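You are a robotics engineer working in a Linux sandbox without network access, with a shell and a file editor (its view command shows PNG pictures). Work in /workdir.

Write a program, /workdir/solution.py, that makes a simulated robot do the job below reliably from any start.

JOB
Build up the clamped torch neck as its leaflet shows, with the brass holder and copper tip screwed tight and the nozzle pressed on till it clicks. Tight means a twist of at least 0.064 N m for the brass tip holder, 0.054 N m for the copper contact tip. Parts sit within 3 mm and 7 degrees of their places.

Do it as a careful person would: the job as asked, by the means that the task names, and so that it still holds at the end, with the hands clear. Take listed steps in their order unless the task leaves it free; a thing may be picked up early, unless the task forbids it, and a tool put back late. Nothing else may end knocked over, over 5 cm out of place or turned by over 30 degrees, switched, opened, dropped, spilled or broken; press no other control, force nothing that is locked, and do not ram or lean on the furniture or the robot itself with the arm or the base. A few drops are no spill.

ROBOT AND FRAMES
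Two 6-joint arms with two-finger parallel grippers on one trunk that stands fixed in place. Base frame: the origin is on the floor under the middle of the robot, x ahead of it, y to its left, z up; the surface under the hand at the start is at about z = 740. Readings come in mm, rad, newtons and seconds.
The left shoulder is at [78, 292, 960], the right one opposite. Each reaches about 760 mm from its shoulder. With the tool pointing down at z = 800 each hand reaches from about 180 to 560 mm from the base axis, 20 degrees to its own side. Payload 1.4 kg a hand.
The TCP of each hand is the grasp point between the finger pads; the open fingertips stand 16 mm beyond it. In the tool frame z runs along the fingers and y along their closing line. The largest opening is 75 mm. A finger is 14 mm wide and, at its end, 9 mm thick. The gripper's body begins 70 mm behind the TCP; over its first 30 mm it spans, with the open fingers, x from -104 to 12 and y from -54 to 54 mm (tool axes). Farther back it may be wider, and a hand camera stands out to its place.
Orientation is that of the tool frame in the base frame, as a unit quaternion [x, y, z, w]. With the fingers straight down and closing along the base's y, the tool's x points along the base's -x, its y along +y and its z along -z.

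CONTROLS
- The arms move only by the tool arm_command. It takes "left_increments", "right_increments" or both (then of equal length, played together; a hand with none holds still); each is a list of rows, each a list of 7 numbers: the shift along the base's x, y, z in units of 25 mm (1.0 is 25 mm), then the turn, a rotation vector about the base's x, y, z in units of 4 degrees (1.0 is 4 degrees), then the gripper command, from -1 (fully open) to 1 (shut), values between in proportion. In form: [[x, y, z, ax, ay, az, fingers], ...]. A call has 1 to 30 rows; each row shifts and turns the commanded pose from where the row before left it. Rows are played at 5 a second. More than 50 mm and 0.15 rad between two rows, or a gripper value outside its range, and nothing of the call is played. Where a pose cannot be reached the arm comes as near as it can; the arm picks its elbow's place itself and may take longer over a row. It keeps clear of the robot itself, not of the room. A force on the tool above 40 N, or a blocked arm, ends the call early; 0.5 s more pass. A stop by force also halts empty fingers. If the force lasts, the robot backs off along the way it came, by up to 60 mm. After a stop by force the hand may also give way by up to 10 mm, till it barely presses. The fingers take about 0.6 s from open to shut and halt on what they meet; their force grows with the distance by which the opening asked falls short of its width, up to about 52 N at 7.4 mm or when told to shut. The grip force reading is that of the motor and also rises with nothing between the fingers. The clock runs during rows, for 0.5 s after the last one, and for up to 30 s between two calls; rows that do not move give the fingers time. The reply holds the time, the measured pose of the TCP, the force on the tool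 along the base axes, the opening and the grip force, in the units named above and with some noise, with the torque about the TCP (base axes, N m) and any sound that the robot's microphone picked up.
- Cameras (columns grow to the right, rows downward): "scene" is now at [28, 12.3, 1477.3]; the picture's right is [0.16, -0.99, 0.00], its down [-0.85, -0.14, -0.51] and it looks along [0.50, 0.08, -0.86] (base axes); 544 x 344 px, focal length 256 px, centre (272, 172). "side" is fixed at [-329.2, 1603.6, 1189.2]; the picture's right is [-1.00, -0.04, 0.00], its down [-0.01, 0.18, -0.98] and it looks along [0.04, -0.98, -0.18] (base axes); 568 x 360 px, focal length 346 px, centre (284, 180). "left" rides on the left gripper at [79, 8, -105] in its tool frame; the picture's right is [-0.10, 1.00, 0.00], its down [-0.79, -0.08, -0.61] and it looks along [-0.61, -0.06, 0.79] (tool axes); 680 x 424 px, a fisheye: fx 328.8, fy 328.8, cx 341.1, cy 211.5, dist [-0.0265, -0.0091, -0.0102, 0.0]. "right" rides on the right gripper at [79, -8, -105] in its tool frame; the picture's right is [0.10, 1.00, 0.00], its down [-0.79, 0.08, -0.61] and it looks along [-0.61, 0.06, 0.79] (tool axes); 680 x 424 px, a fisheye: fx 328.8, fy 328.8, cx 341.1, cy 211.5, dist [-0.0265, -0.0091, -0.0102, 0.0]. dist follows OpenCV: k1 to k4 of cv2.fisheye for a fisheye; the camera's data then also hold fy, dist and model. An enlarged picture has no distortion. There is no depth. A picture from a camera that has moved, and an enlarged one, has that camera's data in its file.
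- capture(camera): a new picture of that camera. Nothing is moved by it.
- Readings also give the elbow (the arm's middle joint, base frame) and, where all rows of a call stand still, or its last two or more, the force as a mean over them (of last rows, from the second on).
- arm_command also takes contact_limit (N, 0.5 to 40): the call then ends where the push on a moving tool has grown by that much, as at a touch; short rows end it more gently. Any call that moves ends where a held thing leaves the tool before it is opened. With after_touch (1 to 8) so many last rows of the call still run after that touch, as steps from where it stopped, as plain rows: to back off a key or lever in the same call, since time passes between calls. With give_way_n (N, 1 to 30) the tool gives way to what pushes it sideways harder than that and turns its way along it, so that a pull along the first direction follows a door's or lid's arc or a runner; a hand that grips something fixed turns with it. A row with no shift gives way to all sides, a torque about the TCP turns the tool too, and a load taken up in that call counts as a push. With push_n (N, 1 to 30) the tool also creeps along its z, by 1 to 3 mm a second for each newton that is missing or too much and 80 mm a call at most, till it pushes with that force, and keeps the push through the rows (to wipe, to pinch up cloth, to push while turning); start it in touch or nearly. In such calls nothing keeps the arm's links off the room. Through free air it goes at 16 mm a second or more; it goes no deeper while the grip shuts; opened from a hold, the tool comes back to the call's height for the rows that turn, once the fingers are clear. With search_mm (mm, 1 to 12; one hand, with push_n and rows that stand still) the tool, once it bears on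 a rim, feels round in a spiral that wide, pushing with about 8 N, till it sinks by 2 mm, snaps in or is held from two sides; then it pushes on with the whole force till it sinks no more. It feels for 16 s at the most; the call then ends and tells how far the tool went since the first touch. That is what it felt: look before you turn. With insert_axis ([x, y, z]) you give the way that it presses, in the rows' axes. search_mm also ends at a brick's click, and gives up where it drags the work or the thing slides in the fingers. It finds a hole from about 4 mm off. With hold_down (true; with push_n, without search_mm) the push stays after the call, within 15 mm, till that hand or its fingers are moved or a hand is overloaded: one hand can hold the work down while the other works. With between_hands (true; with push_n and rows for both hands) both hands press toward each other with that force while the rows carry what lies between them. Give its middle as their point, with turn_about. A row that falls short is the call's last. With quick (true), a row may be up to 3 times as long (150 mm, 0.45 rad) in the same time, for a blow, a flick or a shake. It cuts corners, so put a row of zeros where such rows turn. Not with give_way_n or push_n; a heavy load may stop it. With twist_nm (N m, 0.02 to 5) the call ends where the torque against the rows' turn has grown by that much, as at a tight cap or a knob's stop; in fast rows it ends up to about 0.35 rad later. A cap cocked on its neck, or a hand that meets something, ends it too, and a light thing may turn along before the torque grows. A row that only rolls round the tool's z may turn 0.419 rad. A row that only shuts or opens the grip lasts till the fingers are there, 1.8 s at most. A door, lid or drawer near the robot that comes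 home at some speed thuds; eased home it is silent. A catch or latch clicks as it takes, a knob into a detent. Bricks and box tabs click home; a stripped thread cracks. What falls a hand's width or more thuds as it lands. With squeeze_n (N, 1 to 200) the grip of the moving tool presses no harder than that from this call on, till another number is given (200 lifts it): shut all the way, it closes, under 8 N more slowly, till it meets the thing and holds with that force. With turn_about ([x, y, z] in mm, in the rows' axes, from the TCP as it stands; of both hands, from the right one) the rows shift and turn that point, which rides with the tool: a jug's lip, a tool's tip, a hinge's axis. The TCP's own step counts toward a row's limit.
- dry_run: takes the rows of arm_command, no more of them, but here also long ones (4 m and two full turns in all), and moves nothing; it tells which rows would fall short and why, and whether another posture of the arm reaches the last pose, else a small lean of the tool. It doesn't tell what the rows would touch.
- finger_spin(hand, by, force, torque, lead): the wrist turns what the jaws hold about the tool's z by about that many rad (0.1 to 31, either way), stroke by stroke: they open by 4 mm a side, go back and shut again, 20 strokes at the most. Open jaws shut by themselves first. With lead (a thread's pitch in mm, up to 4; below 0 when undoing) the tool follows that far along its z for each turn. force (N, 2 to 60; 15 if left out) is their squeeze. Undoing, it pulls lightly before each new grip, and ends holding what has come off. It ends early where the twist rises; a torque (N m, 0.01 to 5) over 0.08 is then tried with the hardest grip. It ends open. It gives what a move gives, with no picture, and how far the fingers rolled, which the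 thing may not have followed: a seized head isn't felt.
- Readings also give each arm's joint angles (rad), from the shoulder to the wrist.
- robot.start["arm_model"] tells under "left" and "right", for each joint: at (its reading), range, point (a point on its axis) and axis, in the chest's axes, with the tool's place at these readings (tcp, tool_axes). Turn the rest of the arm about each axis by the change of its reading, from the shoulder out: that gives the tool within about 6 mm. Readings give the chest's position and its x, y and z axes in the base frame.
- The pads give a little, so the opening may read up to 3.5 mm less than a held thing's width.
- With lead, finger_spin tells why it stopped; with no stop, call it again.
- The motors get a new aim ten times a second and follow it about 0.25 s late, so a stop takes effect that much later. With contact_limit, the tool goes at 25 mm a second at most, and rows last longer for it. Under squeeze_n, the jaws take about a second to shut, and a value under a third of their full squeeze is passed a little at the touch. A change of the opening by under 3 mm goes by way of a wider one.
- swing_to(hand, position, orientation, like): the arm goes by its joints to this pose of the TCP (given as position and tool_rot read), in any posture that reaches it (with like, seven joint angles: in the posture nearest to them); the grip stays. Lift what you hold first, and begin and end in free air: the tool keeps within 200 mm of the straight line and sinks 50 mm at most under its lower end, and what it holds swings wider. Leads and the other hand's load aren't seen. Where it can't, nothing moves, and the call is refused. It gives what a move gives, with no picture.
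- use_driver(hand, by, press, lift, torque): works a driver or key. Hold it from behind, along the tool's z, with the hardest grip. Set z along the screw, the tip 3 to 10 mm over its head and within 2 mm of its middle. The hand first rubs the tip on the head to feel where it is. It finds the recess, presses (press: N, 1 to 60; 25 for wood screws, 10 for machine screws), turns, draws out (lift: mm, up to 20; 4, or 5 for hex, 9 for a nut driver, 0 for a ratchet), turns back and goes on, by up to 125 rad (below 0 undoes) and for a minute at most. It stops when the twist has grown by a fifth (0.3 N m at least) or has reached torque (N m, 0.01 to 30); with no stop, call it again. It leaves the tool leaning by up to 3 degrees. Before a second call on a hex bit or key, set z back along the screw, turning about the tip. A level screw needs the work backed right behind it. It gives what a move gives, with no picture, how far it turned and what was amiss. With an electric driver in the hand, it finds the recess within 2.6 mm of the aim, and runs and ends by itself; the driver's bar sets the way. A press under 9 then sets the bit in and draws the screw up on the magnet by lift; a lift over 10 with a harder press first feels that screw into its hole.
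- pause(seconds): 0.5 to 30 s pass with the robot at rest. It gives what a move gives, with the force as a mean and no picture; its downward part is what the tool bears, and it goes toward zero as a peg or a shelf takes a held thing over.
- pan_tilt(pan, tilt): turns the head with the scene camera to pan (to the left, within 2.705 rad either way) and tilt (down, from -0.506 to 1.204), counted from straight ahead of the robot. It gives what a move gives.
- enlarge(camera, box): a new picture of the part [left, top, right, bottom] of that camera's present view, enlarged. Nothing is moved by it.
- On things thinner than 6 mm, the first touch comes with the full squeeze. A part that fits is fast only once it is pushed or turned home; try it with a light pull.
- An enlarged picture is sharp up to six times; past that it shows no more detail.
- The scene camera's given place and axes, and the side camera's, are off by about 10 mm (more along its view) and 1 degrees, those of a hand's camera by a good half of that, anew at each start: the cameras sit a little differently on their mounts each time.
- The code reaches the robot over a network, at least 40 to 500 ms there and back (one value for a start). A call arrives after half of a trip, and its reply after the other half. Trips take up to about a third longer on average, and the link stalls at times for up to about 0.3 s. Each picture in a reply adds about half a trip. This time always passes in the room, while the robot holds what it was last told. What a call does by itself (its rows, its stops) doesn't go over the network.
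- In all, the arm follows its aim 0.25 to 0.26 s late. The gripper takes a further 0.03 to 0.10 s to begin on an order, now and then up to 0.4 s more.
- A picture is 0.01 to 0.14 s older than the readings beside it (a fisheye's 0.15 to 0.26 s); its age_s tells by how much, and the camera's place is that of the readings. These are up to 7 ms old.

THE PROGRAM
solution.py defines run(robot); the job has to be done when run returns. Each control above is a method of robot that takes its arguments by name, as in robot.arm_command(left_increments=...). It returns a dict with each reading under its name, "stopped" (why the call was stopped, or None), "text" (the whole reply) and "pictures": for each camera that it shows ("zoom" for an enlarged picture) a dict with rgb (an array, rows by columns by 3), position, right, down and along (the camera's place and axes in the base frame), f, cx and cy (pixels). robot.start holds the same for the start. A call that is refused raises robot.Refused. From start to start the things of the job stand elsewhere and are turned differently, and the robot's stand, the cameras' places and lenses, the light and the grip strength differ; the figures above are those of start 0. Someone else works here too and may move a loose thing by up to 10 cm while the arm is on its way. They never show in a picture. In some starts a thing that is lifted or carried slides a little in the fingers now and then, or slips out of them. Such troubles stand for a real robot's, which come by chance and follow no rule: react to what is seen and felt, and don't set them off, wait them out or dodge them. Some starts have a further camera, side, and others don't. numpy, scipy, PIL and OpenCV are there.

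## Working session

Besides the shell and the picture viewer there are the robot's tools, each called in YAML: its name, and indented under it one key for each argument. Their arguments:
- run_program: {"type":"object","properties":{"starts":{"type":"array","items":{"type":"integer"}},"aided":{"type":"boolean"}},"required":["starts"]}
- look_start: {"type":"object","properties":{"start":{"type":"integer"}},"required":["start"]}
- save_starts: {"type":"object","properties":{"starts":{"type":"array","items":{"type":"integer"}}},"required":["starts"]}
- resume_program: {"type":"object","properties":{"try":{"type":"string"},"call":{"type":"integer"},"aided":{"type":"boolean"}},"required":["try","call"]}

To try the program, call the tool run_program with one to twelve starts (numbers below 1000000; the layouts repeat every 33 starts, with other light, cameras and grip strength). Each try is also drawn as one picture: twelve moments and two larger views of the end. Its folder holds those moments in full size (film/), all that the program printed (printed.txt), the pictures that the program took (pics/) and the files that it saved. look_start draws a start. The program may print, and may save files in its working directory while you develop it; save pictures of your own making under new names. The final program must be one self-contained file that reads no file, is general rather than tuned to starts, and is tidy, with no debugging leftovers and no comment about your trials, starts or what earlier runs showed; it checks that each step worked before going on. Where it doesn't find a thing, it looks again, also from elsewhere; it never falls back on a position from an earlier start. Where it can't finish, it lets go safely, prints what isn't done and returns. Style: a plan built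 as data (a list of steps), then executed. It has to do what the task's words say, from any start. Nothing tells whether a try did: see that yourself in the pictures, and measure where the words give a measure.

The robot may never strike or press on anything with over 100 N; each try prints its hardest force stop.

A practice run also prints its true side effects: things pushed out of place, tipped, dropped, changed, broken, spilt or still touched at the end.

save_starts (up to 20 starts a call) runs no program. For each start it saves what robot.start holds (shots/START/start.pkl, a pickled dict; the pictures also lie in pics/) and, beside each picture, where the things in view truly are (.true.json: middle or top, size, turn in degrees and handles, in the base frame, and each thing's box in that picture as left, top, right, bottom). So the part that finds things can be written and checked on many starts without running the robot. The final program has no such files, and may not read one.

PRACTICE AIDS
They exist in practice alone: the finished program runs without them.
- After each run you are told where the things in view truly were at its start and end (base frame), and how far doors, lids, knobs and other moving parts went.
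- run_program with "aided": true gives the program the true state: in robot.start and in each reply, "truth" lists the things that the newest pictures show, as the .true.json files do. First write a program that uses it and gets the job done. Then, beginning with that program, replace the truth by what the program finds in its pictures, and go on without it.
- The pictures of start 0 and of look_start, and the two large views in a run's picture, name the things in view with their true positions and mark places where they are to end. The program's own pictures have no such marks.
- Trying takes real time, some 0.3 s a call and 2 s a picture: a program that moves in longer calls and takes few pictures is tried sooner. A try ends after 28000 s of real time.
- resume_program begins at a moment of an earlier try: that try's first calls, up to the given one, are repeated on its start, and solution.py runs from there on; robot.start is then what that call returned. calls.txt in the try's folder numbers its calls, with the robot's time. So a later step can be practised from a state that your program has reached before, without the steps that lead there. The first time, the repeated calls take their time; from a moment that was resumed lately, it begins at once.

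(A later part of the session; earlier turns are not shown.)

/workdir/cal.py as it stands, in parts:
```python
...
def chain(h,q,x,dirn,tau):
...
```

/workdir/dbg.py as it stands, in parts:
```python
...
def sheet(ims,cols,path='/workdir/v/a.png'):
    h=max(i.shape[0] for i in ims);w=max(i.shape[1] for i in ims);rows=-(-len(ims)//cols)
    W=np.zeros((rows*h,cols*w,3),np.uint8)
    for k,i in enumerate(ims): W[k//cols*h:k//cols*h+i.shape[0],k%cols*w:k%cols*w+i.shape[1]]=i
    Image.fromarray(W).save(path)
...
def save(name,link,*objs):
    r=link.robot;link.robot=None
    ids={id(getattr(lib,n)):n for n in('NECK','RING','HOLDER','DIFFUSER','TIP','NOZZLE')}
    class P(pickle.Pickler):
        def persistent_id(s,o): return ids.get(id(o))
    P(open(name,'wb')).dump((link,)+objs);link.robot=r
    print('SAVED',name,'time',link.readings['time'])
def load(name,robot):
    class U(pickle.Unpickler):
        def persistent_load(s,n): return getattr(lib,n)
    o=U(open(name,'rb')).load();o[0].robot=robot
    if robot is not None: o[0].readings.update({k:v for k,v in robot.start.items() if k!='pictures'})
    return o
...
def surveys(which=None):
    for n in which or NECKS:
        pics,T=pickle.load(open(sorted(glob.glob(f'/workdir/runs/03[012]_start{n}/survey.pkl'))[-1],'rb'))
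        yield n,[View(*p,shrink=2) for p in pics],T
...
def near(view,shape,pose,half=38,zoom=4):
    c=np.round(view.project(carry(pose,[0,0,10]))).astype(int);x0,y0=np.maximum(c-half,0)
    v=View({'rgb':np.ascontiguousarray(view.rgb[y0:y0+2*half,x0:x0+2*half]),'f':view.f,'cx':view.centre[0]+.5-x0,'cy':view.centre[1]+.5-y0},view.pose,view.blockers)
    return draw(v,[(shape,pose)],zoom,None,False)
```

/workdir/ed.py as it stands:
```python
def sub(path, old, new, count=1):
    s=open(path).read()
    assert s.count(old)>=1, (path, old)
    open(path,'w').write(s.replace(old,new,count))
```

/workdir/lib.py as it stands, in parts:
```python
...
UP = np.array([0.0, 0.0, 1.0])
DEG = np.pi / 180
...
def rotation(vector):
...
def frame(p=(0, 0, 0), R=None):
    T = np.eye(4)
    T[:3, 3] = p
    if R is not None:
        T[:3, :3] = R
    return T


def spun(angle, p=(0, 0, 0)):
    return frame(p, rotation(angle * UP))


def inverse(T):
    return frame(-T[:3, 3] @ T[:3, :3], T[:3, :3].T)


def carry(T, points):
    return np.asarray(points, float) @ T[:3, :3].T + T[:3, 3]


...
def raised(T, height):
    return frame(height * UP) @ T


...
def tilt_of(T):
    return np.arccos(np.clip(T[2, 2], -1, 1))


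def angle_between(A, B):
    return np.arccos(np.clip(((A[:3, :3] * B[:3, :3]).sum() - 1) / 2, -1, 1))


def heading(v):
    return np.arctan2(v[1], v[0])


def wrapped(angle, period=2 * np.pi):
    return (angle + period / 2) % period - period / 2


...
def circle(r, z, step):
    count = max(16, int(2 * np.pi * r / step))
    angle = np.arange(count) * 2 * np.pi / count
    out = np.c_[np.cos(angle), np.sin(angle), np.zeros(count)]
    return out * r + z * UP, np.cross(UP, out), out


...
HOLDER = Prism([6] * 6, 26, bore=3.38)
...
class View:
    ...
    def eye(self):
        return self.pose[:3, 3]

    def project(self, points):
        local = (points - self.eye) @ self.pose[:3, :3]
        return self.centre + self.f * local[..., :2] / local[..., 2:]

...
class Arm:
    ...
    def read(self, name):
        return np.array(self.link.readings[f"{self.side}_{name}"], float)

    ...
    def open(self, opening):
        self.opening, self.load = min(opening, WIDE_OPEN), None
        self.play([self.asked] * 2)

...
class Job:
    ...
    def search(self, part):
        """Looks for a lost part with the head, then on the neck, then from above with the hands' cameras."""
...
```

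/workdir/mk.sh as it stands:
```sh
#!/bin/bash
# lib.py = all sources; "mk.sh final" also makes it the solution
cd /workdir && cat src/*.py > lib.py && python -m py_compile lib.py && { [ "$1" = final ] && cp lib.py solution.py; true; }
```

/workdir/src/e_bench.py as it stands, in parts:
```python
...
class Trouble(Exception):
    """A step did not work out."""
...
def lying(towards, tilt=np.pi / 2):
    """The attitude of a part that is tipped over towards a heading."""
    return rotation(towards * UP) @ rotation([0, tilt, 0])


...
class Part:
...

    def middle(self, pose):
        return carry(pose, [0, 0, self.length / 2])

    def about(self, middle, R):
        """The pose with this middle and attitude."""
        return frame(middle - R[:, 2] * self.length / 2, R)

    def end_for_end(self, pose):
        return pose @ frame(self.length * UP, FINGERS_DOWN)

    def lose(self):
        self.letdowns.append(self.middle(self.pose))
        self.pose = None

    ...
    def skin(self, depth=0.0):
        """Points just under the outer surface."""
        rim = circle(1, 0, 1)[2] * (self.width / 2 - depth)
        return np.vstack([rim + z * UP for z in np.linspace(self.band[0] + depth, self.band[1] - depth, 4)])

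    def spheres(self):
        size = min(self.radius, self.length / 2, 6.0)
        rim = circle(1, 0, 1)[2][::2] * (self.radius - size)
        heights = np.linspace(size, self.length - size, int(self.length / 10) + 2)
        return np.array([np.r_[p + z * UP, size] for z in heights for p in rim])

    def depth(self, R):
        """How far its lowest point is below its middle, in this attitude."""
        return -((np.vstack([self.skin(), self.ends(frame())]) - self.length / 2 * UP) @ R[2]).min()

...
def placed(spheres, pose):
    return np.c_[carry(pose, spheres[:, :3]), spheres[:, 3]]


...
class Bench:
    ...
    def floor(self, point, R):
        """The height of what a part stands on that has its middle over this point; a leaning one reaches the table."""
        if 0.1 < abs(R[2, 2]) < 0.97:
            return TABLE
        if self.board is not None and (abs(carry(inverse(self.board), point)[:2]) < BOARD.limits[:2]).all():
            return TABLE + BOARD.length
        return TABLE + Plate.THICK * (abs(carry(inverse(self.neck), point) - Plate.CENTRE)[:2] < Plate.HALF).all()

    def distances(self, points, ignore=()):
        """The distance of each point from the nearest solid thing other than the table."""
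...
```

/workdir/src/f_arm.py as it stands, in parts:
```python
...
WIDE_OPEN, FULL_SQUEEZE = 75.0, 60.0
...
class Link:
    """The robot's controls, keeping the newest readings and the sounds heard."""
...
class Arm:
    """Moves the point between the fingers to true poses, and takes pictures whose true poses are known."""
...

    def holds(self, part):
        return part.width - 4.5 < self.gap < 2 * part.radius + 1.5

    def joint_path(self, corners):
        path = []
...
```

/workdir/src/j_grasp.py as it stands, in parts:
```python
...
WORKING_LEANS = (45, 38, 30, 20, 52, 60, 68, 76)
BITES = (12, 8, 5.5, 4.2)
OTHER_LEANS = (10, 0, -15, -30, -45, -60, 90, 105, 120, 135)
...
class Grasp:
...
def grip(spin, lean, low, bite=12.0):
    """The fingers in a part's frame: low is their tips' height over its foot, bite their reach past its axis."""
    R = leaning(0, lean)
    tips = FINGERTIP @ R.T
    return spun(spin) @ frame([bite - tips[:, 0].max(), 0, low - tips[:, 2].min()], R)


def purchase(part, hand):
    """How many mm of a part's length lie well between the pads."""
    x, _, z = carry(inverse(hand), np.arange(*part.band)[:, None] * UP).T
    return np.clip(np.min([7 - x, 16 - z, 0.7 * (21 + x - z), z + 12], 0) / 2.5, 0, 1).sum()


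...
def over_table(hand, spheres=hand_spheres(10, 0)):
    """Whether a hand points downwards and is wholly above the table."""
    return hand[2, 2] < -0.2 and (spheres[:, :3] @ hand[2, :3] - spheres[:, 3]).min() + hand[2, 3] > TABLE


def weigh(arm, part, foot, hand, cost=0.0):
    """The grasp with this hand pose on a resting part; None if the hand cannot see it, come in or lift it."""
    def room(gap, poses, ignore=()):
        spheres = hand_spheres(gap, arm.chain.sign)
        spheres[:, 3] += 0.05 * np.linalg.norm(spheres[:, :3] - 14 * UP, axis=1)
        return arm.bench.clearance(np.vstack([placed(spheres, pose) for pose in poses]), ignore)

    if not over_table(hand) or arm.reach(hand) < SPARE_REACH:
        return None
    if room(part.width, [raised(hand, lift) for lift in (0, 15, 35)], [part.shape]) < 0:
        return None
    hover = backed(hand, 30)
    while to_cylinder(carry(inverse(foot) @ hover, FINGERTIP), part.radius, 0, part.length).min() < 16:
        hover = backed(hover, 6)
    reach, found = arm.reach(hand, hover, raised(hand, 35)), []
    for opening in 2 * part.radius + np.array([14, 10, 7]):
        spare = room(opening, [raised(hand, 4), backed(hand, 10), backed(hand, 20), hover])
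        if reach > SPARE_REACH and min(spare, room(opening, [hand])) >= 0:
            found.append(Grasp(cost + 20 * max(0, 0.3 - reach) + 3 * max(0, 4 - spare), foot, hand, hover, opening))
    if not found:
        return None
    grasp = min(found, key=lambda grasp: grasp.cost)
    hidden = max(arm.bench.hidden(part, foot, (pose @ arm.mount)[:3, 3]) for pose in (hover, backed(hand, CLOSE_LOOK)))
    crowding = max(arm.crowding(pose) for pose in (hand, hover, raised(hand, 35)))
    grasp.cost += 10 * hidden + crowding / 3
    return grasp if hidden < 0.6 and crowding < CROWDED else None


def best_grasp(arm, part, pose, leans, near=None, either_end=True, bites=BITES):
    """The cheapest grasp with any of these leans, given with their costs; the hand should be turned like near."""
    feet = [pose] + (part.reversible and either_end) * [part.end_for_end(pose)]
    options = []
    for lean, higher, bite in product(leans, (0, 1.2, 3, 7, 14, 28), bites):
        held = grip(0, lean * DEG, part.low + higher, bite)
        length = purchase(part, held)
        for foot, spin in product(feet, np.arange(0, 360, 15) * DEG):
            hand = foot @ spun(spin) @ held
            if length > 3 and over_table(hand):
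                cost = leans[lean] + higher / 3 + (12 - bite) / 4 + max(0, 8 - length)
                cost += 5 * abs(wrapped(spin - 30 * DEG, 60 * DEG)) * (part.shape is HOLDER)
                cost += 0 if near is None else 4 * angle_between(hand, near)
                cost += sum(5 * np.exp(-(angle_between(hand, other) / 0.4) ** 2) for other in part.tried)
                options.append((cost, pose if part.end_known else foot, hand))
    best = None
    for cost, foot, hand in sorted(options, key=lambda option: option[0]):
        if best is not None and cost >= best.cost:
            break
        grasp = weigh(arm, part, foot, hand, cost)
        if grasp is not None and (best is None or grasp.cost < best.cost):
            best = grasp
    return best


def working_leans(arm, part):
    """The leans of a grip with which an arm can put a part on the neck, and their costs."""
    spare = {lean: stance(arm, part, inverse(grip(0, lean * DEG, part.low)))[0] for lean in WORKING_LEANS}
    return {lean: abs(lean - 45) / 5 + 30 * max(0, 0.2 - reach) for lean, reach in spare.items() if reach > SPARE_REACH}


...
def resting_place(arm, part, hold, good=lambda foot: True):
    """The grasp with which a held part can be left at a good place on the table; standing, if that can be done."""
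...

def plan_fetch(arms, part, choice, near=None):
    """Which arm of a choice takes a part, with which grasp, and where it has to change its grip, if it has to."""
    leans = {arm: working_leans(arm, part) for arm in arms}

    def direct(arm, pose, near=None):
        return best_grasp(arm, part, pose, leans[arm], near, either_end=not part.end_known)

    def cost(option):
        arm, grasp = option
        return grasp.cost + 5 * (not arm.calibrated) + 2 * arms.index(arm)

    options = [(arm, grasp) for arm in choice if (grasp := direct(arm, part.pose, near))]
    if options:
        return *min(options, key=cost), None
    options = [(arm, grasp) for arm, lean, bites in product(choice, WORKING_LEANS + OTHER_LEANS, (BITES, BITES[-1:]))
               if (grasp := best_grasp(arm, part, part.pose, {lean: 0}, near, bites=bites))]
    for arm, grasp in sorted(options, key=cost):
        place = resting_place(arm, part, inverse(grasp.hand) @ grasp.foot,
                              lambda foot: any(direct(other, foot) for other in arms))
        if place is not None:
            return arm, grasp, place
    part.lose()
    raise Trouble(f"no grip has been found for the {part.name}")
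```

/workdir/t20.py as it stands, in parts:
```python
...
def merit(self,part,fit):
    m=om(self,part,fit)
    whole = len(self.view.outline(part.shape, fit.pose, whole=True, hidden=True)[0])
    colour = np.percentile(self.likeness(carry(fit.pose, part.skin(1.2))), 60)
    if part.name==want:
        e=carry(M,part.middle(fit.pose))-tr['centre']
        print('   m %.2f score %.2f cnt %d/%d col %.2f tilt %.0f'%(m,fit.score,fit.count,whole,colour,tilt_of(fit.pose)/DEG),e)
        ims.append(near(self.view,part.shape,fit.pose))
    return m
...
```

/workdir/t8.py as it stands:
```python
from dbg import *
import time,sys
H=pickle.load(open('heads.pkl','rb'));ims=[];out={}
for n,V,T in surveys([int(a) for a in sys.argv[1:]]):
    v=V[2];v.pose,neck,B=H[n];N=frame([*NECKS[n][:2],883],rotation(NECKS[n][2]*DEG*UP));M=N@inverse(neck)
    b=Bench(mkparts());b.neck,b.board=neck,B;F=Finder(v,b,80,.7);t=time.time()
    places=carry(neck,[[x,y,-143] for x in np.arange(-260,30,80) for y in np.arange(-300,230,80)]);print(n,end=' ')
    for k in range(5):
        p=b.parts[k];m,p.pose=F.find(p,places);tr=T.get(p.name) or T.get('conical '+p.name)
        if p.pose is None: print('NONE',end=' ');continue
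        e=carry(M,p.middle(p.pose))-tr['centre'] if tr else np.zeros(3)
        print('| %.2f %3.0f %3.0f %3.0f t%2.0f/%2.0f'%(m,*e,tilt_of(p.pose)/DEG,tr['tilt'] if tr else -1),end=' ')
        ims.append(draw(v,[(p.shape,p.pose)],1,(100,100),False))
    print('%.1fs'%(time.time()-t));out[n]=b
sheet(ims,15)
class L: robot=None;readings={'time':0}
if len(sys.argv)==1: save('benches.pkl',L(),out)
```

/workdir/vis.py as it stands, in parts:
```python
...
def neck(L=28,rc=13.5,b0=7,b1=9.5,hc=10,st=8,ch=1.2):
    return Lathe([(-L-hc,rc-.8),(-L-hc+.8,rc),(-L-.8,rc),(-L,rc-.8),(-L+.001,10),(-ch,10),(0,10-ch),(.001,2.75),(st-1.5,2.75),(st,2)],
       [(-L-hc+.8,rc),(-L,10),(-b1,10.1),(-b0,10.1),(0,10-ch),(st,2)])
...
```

View /workdir/runs/048_start31/film.png

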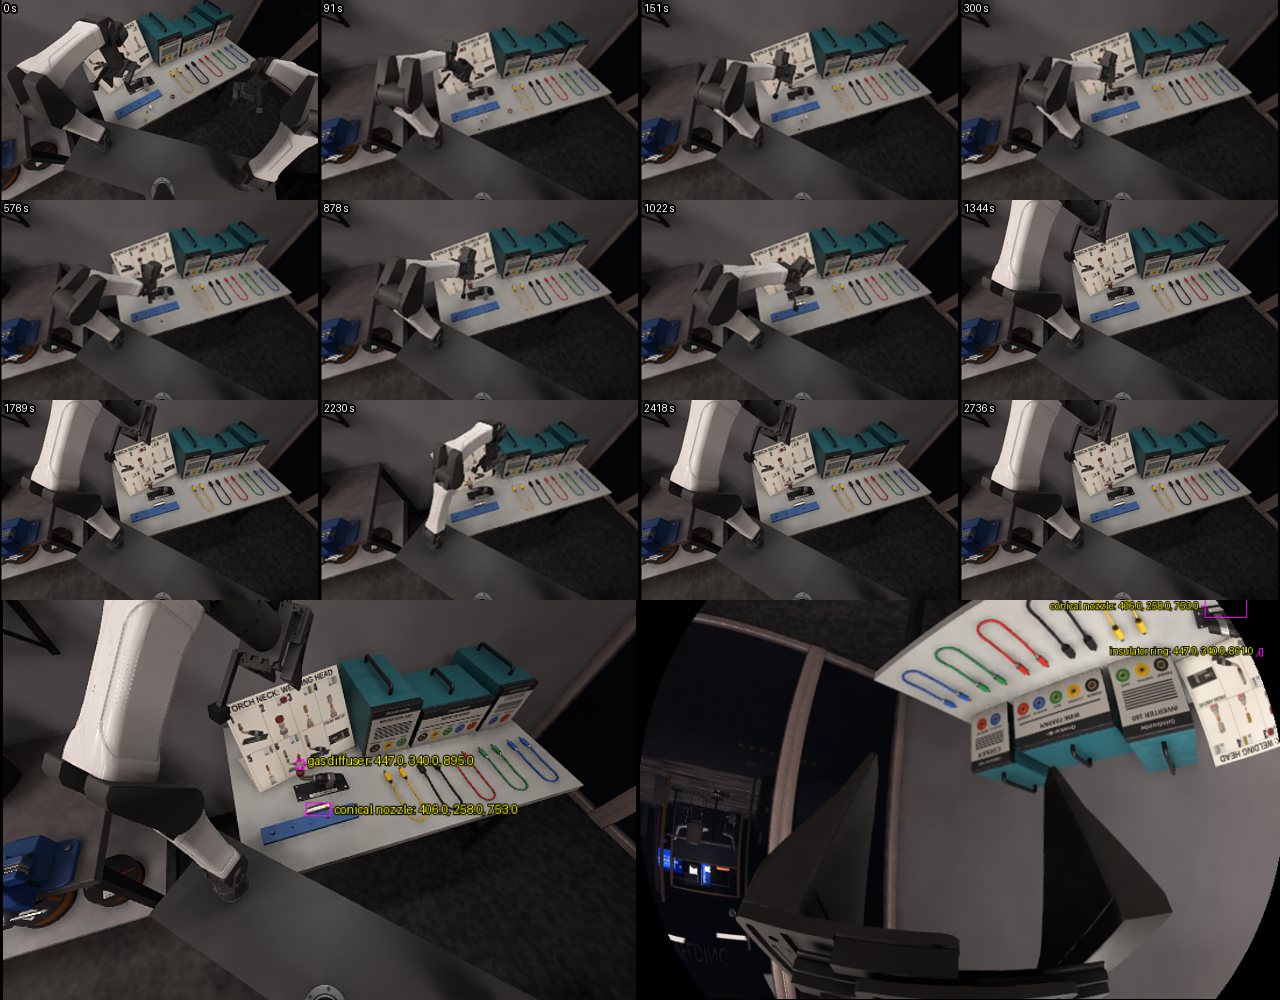

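View /workdir/runs/048_start27/film.png

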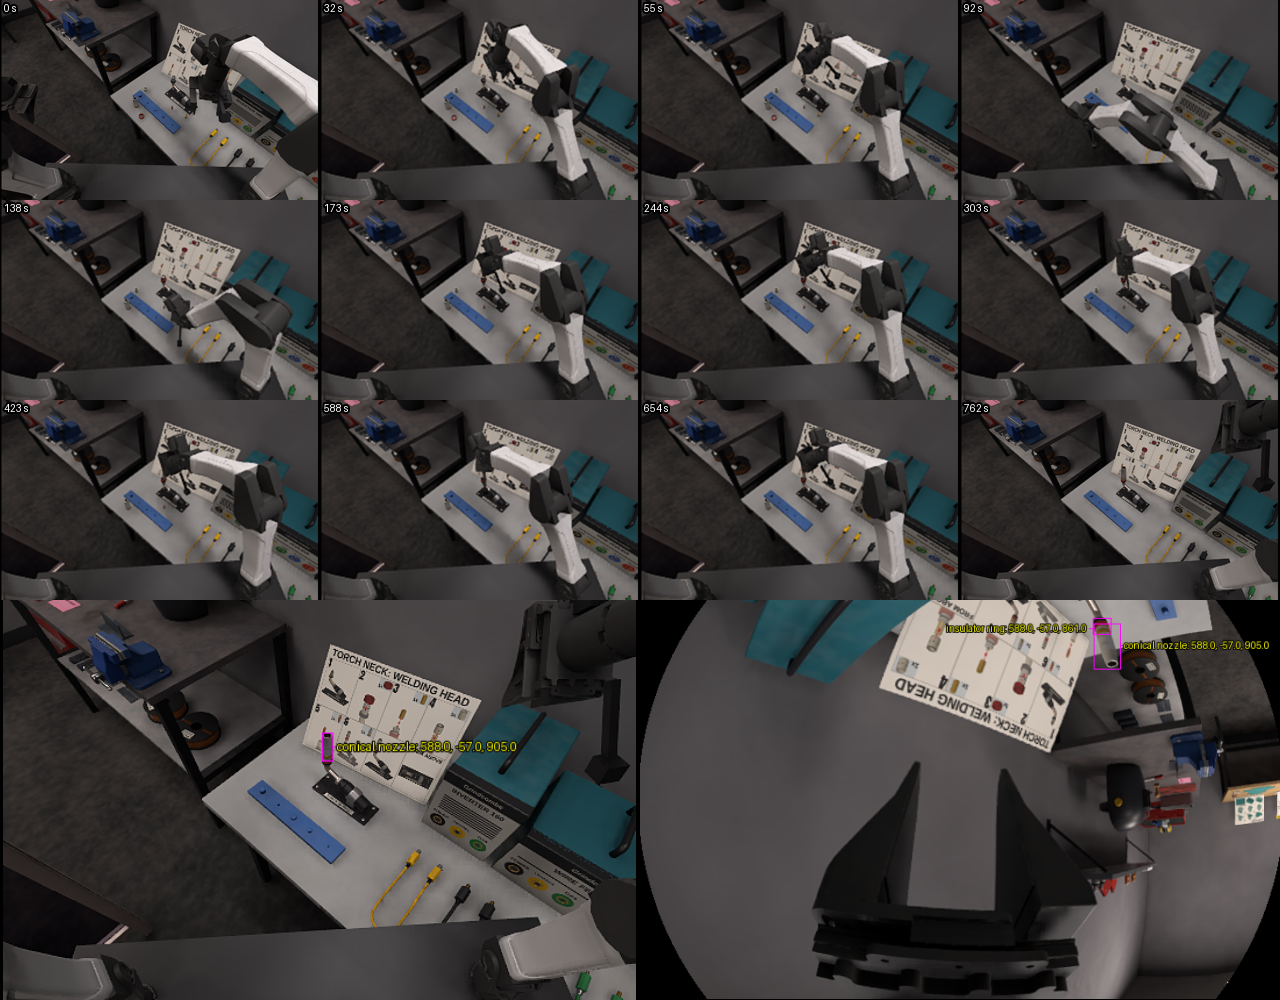

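```bash
cd /workdir
ls runs/048_start31 runs/048_start31/pics | head -30; grep -n -v "arm_command$\|enlarge$\|pause$\|dry_run$" runs/048_start31/calls.txt | head -40
```

```text
runs/048_start31:
calls.txt
film
film.png
pics
printed.txt
solution.py

runs/048_start31/pics:
000_left.json
000_left.png
000_right.json
000_right.png
000_scene.json
000_scene.png
000_side.json
000_side.png
004_scene.json
004_scene.png
006_scene.json
006_scene.png
007_zoom.json
007_zoom.png
008_zoom.json
008_zoom.png
009_scene.json
009_scene.png
010_zoom.json
010_zoom.png
011_zoom.json
3:3 8.7 s capture
4:4 10.5 s pan_tilt
5:5 10.8 s capture
8:8 12.7 s capture
562:562 934.4 s capture
576:576 970.5 s capture
671:671 1344.4 s capture
713:713 1475.3 s capture
780:780 1788.8 s capture
847:847 2112.4 s capture
914:914 2417.8 s capture
```

```bash
cd /workdir; python - <<'E'
import re,glob
import numpy as np
for d in sorted(glob.glob('runs/03[4-9]_*')+glob.glob('runs/04[01246]_*')):
    try: L=open(d+'/log.txt').read().split('\n')
    except: continue
    shut=None
    for i,l in enumerate(L):
        m=re.match(r'\[(\d+) (\d+)s\]',l)
        if not m: continue
        if 'shut gap' in l: shut=int(m[2])
        k=re.search(r'see (.*?) held \[(.*?)\] ([\d.]+)',l)
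        if k:
            v=np.array(k[2].split(),float)
            if np.linalg.norm(v[:3])>4 or np.linalg.norm(v[3:5])>9: print(d[5:],m[1],'t+%d'%(int(m[2])-shut),k[1][-6:],v.round(1),k[3])
        if 'left the tool' in l or 'not between' in l or 'no longer between' in l or 'thud' in l: print(d[5:],m[1],'t+%s'%(shut and int(m[2])-shut),l[:150])
E
sed -n 548,563p runs/048_start31/calls.txt
```

```text
035_start16 241 t+11 ffuser [-0.5 -0.1 -4.   0.2  0.3  0. ] 0.92
035_start16 351 t+2 ct tip [ 5.   0.3 -0.6 -0.4 -1.1 -0. ] 0.94
036_start12 164 t+6 holder [ -0.    0.1  -2.  -24.2   0.9   0.6] 0.87
036_start14 379 t+26 ct tip [  3.    1.1   0.5   6.4 -13.7  -0.7] 0.79
041_start12 115 t+11 holder [ -0.6   0.3  -0.9 -27.3   1.5   0.4] 0.77
041_start12 223 t+3 holder [  0.6   0.2  -0.5 -25.    0.   -0. ] 0.74
041_start12 587 t+12 [587 897s] Trouble: the nozzle is not between the fingers.
041_start14 403 t+16 ct tip [  5.9   2.7  -0.6   5.8 -12.2   0. ] 0.99
041_start19 488 t+3 nozzle [ -0.6  -0.6 -12.8   0.4  -1.1   0. ] 0.77
042_start12 424 t+3 holder [-0.2 -2.2 -5.8  1.   5.9  0. ] 0.73
042_start12 429 t+18 holder [-1.4  1.9  4.5  6.6 -1.   0.8] 0.76
044_start39 536 t+13 nozzle [ 0.2 -0.1 -4.8  2.   2.8  0. ] 0.79
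044_start45 122 t+10 holder [-0.3  0.1 -2.  19.6 19.6 -0.6] 0.87
044_start46 78 t+10 r ring [ 0.7  0.1 -4.2  0.6  0.8 -0. ] 0.97
046_start39 532 t+3 nozzle [ -0.4  -0.5 -12.7  -0.    0.2   0. ] 0.50
046_start39 538 t+18 nozzle [ -0.3  -0.5 -12.6  -0.5   0.3   0. ] 0.53
046_start45 125 t+11 holder [-0.3 -0.1 -1.  28.7  0.4 -0.2] 0.85
548 912.1 s enlarge
549 914.1 s arm_command
550 915.5 s arm_command
551 917.1 s arm_command
552 919.1 s arm_command
553 920.4 s pause
554 920.6 s enlarge
555 921.8 s dry_run
556 924.0 s arm_command
557 925.4 s arm_command
558 925.8 s dry_run
559 927.9 s arm_command
560 928.3 s dry_run
561 934.1 s arm_command
562 934.4 s capture
563 934.9 s enlarge
```

```bash
cd /workdir; cat t10.py; cat t15.py; cat ed.py; ls -la benches.pkl runs/043*/step99.pkl
```

```text
from dbg import *
import time,sys
class L: pass
B=load('benches.pkl',None)[1]
start=pickle.load(open('shots/0/start.pkl','rb'))
class R: pass
R.start=start
def desc(arm,g,part):
    h=inverse(g.foot)@g.hand;lean=np.degrees(np.arctan2(-h[2,0],-h[2,2]));tips=carry(h,FINGERTIP)
    return f"{arm.side[0]} c{g.cost:.0f} l{lean:.0f} lo{tips[:,2].min():.0f} o{g.opening-2*part.radius:.0f} p{purchase(part,h):.0f}"
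for n,b in B.items():
    if sys.argv[1:] and str(n) not in sys.argv[1:]: continue
    link=Link(R);arms=[Arm(link,s,b) for s in('left','right')];arms.sort(key=lambda a:np.linalg.norm(b.top-a.chain.shoulder));arms[0].calibrated=True
    print(n,arms[0].side[0],'D%.0f'%np.hypot(*(b.top-arms[0].chain.shoulder)[:2]),end=' ');t=time.time()
    for k in (0,2,4,1,3):
        p=b.parts[k];p.pose=p.about(p.middle(p.pose),p.level(p.pose[:3,:3]));m=p.middle(p.pose);m[2]=b.floor(m,p.pose[:3,:3])+p.depth(p.pose[:3,:3]);p.pose=p.about(m,p.pose[:3,:3])
        try:
            arm,g,place=plan_fetch(arms,p,arms);print('|',desc(arm,g,p),'' if place is None else 'RELAY %s'%show(place.foot),end=' ')
        except Trouble as e: print('|',e,end=' ')
        p.pose=raised(b.neck,p.seat);p.mounted=True
    print('%.1fs'%(time.time()-t))
from dbg import *
import sys,time,collections
for s,k in((1,2),(2,0),(10,2)):
    link,job,n=load(f'runs/043_start{s}/step99.pkl',None)
    b=job.bench;part=b.parts[k];L=inverse(b.neck)
    print(s,part.name,'mid',carry(L,part.middle(part.pose))+143*UP,'axis',(L@part.pose)[:3,2],'board',carry(L,b.board[:3,3]),[ (p.name[-6:],np.round(carry(L,p.pose[:3,3])[:2])) for p in b.parts if p is not part and not p.mounted])
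    for arm in job.arms:
        why=collections.Counter();best={}
        for lean,higher,bite in product(WORKING_LEANS+OTHER_LEANS,(0,1.2,3,7,14,28),BITES):
            held=grip(0,lean*DEG,part.low+higher,bite)
            if purchase(part,held)<=3: continue
            for foot,spin in product([part.pose,part.end_for_end(part.pose)],np.arange(0,360,15)*DEG):
                hand=foot@spun(spin)@held
                if not over_table(hand): continue
                if arm.reach(hand)<SPARE_REACH: why['reach']+=1;continue
                sp=hand_spheres(2*part.radius+7,arm.chain.sign);sp[:,3]+=0.05*np.linalg.norm(sp[:,:3]-14*UP,axis=1)
                c=b.clearance(placed(sp,hand))
                if c<0:
                    why['room']+=1;best[c]=(lean,higher,bite,round(spin/DEG));continue
                g=weigh(arm,part,foot,hand);why['ok' if g else 'other']+=1
        print('  ',arm.side,dict(why),[(round(c,1),best[c]) for c in sorted(best)[-3:]])
def sub(path, old, new, count=1):
    s=open(path).read()
    assert s.count(old)>=1, (path, old)
    open(path,'w').write(s.replace(old,new,count))
-rw-r--r-- 1 agent agent   27830 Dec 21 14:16 benches.pkl
-rw-r--r-- 1 agent agent 2326821 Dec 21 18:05 runs/043_start1/step99.pkl
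-rw-r--r-- 1 agent agent 2326760 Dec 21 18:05 runs/043_start10/step99.pkl
-rw-r--r-- 1 agent agent 2335461 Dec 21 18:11 runs/043_start15/step99.pkl
-rw-r--r-- 1 agent agent 2323677 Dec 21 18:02 runs/043_start2/step99.pkl
-rw-r--r-- 1 agent agent 1764650 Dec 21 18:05 runs/043_start42/step99.pkl
-rw-r--r-- 1 agent agent 2333670 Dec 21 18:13 runs/043_start5/step99.pkl
```

```bash
cd /workdir; cp -r src old/src_v1; python - <<'E'
from ed import sub
sub('src/e_bench.py','''    def middle(self, pose):
''','''    def span(self, hold):
        """The least and the most that it measures between the fingers, with this pose in their frame."""
        return (self.length, self.length) if abs(hold[1, 2]) > 0.7 else (self.width, 2 * self.radius)

    def middle(self, pose):
''')
sub('src/f_arm.py','''    def holds(self, part):
        return part.width - 4.5 < self.gap < 2 * part.radius + 1.5
''','''    def holds(self, part):
        least, most = part.span(self.hold if self.load is part else frame())
        return least - 4.5 < self.gap < most + 1.5
''')
sub('src/j_grasp.py','''    if room(part.width, [raised(hand, lift) for lift in (0, 15, 35)], [part.shape]) < 0:
''','''    least, most = part.span(inverse(hand) @ foot)
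    if room(least, [raised(hand, lift) for lift in (0, 15, 35)], [part.shape]) < 0:
''')
sub('src/j_grasp.py','''    for opening in 2 * part.radius + np.array([14, 10, 7]):
''','''    for opening in most + np.array([14, 10, 7]):
''')
s=open('src/j_grasp.py').read()
a=s.index('def best_grasp');b=s.index('def working_leans')
s=s[:a]+'''def side_grips(part, leans, bites=BITES, step=15):
    """Hand poses in a part's frame that span its width, with their costs; each lean is given with its own cost."""
    grips = []
    for lean, higher, bite in product(leans, (0, 1.2, 3, 7, 14, 28), bites):
        hand = grip(0, lean * DEG, part.low + higher, bite)
        length = purchase(part, hand)
        cost = leans[lean] + higher / 3 + (12 - bite) / 4 + max(0, 8 - length)
        for spin in np.arange(0, 360, step) * DEG if length > 3 else ():
            off_flats = abs(wrapped(spin - 30 * DEG, 60 * DEG)) * (part.shape is HOLDER)
            grips.append((cost + 5 * off_flats, spun(spin) @ hand))
    return grips


def end_grips(part):
    """Hand poses in a part's frame that span its length, with their costs."""
    grips = []
    for spin, way, aside, bite in product(range(0, 360, 15), (1, -1), (1, 4.6, -2.6), (8, 5, 2.8)):
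        R = rotation(spin * DEG * UP) @ rotation([way * np.pi / 2, 0, 0])
        grips.append((abs(aside - 1) / 2 + (8 - bite) / 2, frame(part.length / 2 * UP - R @ [aside, 0, 16 - bite], R)))
    return grips if part.length < WIDE_OPEN - 14 else []


def spare_grips(part):
    """Sets of grips that serve to take a part elsewhere, the firmest first."""
    leans = WORKING_LEANS + OTHER_LEANS
    yield [side_grips(part, {lean: 0}, bites) for lean in leans for bites in (BITES, BITES[-1:])]
    yield [end_grips(part)]
    for bite in (4.2, 3, 2):
        yield [side_grips(part, {lean: 0}, [bite], 5) for lean in leans]


def best_grasp(arm, part, pose, grips, near=None, either_end=True):
    """The cheapest grasp with any of these grips; the hand should be turned like near."""
    feet, options, best = [pose] + (part.reversible and either_end) * [part.end_for_end(pose)], [], None
    for (cost, hand), foot in product(grips, feet):
        hand = foot @ hand
        if over_table(hand):
            cost += 0 if near is None else 4 * angle_between(hand, near)
            cost += sum(5 * np.exp(-(angle_between(hand, other) / 0.4) ** 2) for other in part.tried)
            options.append((cost, pose if part.end_known else foot, hand))
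    for cost, foot, hand in sorted(options, key=lambda option: option[0]):
        if best is not None and cost >= best.cost:
            break
        grasp = weigh(arm, part, foot, hand, cost)
        if grasp is not None and (best is None or grasp.cost < best.cost):
            best = grasp
    return best


'''+s[b:]
a=s.index('def plan_fetch')
s=s[:a]+'''def plan_fetch(arms, part, choice, near=None):
    """Which arm of a choice takes a part, with which grasp, and where it has to change its grip, if it has to."""
    working = {arm: side_grips(part, working_leans(arm, part)) for arm in arms}

    def direct(arm, pose, near=None):
        return best_grasp(arm, part, pose, working[arm], near, either_end=not part.end_known)

    def cost(option):
        arm, grasp = option
        return grasp.cost + 5 * (not arm.calibrated) + 2 * arms.index(arm)

    options = [(arm, grasp) for arm in choice if (grasp := direct(arm, part.pose, near))]
    if options:
        return *min(options, key=cost), None
    for sets in spare_grips(part):
        options = [(arm, grasp) for arm, grips in product(choice, sets)
                   if (grasp := best_grasp(arm, part, part.pose, grips, near))]
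        for arm, grasp in sorted(options, key=cost):
            place = resting_place(arm, part, inverse(grasp.hand) @ grasp.foot,
                                  lambda foot: any(direct(other, foot) for other in arms))
            if place is not None:
                return arm, grasp, place
    part.lose()
    raise Trouble(f"no grip has been found for the {part.name}")
'''
open('src/j_grasp.py','w').write(s)
E
./mk.sh; timeout 400 python t8.py > t8.out; cat > t21.py <<'E'
"""Planner on parts that have come to rest against things."""
from dbg import *
import time,sys,collections
B=load('benches.pkl',None)[1]
class R: start=pickle.load(open('shots/0/start.pkl','rb'))
rng=np.random.default_rng(int(sys.argv[1]));N=int(sys.argv[2]);kinds=sys.argv[3].split(',')
order=(0,2,4,1,3);stat=collections.defaultdict(list)
def case(b,p,kind):
    r=p.width/2
    if kind=='board':
        side=rng.choice([-1,1]);m=carry(b.board,[rng.uniform(-140,140),side*(28+r+.1),0]);Rr=lying(heading(b.board[:3,0])+rng.choice([0,np.pi]))
    if kind=='plate':
        m=carry(b.neck,[-34.55-(r if r<7.4 else np.sqrt(r*r-(r-7.4)**2))-.1,rng.uniform(-150,15),0]);Rr=lying(heading(b.neck[:3,1])+rng.choice([0,np.pi]))
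    if kind=='end':
        m=carry(b.neck,[rng.uniform(-30,20),24.6+r+.1,0]);Rr=lying(heading(b.neck[:3,0])+rng.choice([0,np.pi]))
    if kind=='on':
        m=carry(b.neck,[rng.uniform(-28,10),rng.uniform(-60,15),0]);Rr=lying(rng.uniform(0,7)) if rng.random()<.7 else np.eye(3)
    if kind=='any':
        m=carry(b.neck,[rng.uniform(-230,20),rng.uniform(-230,200),0]);Rr=lying(rng.uniform(0,7)) if rng.random()<.7 else np.eye(3)
    m[2]=b.floor(m,Rr)+p.depth(Rr);return p.about(m,Rr)
for it in range(N):
    n=rng.choice(list(B));b=copy.copy(B[n]);b.parts=[copy.copy(p) for p in b.parts];k=order[it%5];kind=kinds[it//5%len(kinds)]
    link=Link(R);arms=[Arm(link,s,b) for s in('left','right')];arms.sort(key=lambda a:np.linalg.norm(b.top-a.chain.shoulder));arms[0].calibrated=True
    for j in order[:order.index(k)]: b.parts[j].pose=raised(b.neck,b.parts[j].seat);b.parts[j].mounted=True
    p=b.parts[k];p.letdowns=[]
    while True:
        pose=case(b,p,kind);sp=placed(p.spheres(),pose)
        if (b.distances(carry(pose,p.skin(.5)+[0,0,0]),[p.shape])).min()>-3.5 and (b.distances(sp[:,:3],[p.shape])-sp[:,3]).min()>-3.6: break
    p.pose=pose;t=time.time();loc=carry(inverse(b.neck),p.middle(pose))[:2].round()
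    try:
        arm,g,place=plan_fetch(arms,p,arms);h=inverse(g.hand)@g.foot
        res='direct' if place is None else 'ends' if abs(h[1,2])>.7 else 'relay'
    except Trouble as e:
        res='NONE';save('/tmp/none_%s_%d.pkl'%(sys.argv[1],it),link,b,arms,k,pose)
    stat[kind,p.name[-6:]].append(res)
    if res=='NONE' or time.time()-t>25: print(it,'L%d'%n,kind,p.name[-6:],loc,'tilt %.0f'%(tilt_of(pose)/DEG),res,'%.0fs'%(time.time()-t),flush=True)
for k in stat: print(k,dict(collections.Counter(stat[k])))
E
sed -i "s/    print('SAVED',name,'time',link.readings\['time'\])//" dbg.py; (timeout 420 python t21.py 1 30 board,plate > o1.txt 2>&1 & timeout 420 python t21.py 2 45 end,on,any > o2.txt 2>&1; wait); cat o1.txt o2.txt
```

```text
Traceback (most recent call last):
  File "/workdir/t21.py", line 4, in <module>
    B=load('benches.pkl',None)[1]
      ~~~~^^^^^^^^^^^^^^^^^^^^
  File "/workdir/dbg.py", line 45, in load
    o=U(open(name,'rb')).load();o[0].robot=robot
AttributeError: Can't get attribute 'L' on <module '__main__' from '/workdir/t21.py'>
Traceback (most recent call last):
  File "/workdir/t21.py", line 4, in <module>
    B=load('benches.pkl',None)[1]
      ~~~~^^^^^^^^^^^^^^^^^^^^
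  File "/workdir/dbg.py", line 45, in load
    o=U(open(name,'rb')).load();o[0].robot=robot
AttributeError: Can't get attribute 'L' on <module '__main__' from '/workdir/t21.py'>
```

```bash
cd /workdir; sed -i 's/^B=load/class L: pass\nB=load/' t21.py; export OMP_NUM_THREADS=1 OPENBLAS_NUM_THREADS=1; (timeout 520 python t21.py 1 30 board,plate > o1.txt 2>&1 & timeout 520 python t21.py 2 45 end,on,any > o2.txt 2>&1; wait); cat o1.txt o2.txt
```

```text
3 L9 board ct tip [-108.  152.] tilt 90 NONE 2s
6 L6 plate holder [-41. -75.] tilt 90 NONE 6s
8 L3 plate ct tip [ -40. -107.] tilt 90 NONE 2s
11 L1 board holder [-96. -17.] tilt 90 NONE 5s
13 L9 board ct tip [-108.  127.] tilt 90 NONE 2s
16 L14 plate holder [-41. -74.] tilt 90 NONE 6s
18 L15 plate ct tip [-40. -52.] tilt 90 NONE 2s
21 L15 board holder [-191. -106.] tilt 90 NONE 8s
23 L3 board ct tip [-116. -142.] tilt 90 NONE 2s
26 L0 plate holder [-41. -43.] tilt 90 NONE 7s
28 L6 plate ct tip [ -40. -114.] tilt 90 NONE 2s
('board', 'r ring') {'direct': 2, 'relay': 1}
('board', 'holder') {'ends': 1, 'NONE': 2}
('board', 'ffuser') {'ends': 3}
('board', 'ct tip') {'NONE': 3}
('board', 'nozzle') {'relay': 3}
('plate', 'r ring') {'relay': 2, 'direct': 1}
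('plate', 'holder') {'NONE': 3}
('plate', 'ffuser') {'relay': 2, 'ends': 1}
('plate', 'ct tip') {'NONE': 3}
('plate', 'nozzle') {'relay': 2, 'direct': 1}
1 L9 end holder [-25.  31.] tilt 90 NONE 6s
3 L19 end ct tip [-27.  30.] tilt 90 NONE 2s
5 L6 on r ring [-22. -28.] tilt 90 NONE 11s
6 L12 on holder [-4. 13.] tilt 90 NONE 13s
7 L0 on ffuser [-15. -22.] tilt 0 NONE 22s
8 L3 on ct tip [  1. -36.] tilt 0 NONE 21s
9 L5 on nozzle [ -4. -30.] tilt 90 NONE 12s
10 L10 any r ring [-14. -42.] tilt 0 NONE 18s
11 L9 any holder [-23. -16.] tilt 90 NONE 16s
16 L19 end holder [-21.  31.] tilt 90 NONE 4s
18 L1 end ct tip [12. 30.] tilt 90 NONE 1s
20 L11 on r ring [ -4. -22.] tilt 0 NONE 11s
21 L10 on holder [  1. -17.] tilt 90 NONE 13s
22 L11 on ffuser [-19.  -8.] tilt 90 NONE 13s
23 L19 on ct tip [-17.  10.] tilt 0 NONE 20s
24 L1 on nozzle [-11. -36.] tilt 90 NONE 12s
26 L19 any holder [ -3. 184.] tilt 90 NONE 3s
31 L12 end holder [11. 31.] tilt 90 NONE 6s
32 L15 end ffuser [10. 35.] tilt 90 NONE 14s
33 L10 end ct tip [19. 30.] tilt 90 NONE 2s
35 L16 on r ring [  6. -18.] tilt 0 NONE 17s
36 L0 on holder [-21. -19.] tilt 90 NONE 13s
37 L12 on ffuser [  6. -10.] tilt 90 NONE 18s
38 L0 on ct tip [-10.   1.] tilt 90 NONE 7s
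('end', 'r ring') {'relay': 2, 'ends': 1}
('end', 'holder') {'NONE': 3}
('end', 'ffuser') {'relay': 1, 'ends': 1, 'NONE': 1}
('end', 'ct tip') {'NONE': 3}
('end', 'nozzle') {'relay': 3}
('on', 'r ring') {'NONE': 3}
('on', 'holder') {'NONE': 3}
('on', 'ffuser') {'NONE': 3}
('on', 'ct tip') {'NONE': 3}
('on', 'nozzle') {'NONE': 2, 'relay': 1}
('any', 'r ring') {'NONE': 1, 'direct': 2}
('any', 'holder') {'NONE': 2, 'direct': 1}
('any', 'ffuser') {'ends': 1, 'direct': 1, 'relay': 1}
('any', 'ct tip') {'direct': 3}
('any', 'nozzle') {'relay': 2, 'direct': 1}
```

```bash
cd /workdir; python - <<'E'
from dbg import *
ims=[]
H=pickle.load(open('heads.pkl','rb'))
for n,V,T in surveys([1,9]):
    v=V[2];v.pose,neck,B=H[n]
    c=np.round(v.project(carry(neck,[0,-60,-110]))).astype(int)
    im=v.rgb.copy()
    for sx in(-25,25):
        for sy in(-154,14):
            for z in (-143+7.4,-143+11.4):
                for p in v.project(carry(neck,circle(5,z,1.5)[0]+[sx,sy,0])): cv2.circle(im,tuple(int(a) for a in np.round(p)),0,(0,255,0),-1)
    im=im[max(0,c[1]-190):c[1]+190,max(0,c[0]-230):c[0]+230];im=(255*(im/255.)**.6).astype(np.uint8)
    ims.append(cv2.resize(im,None,fx=2,fy=2,interpolation=cv2.INTER_CUBIC))
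sheet(ims,2)
E
```

```text
(no output)
```

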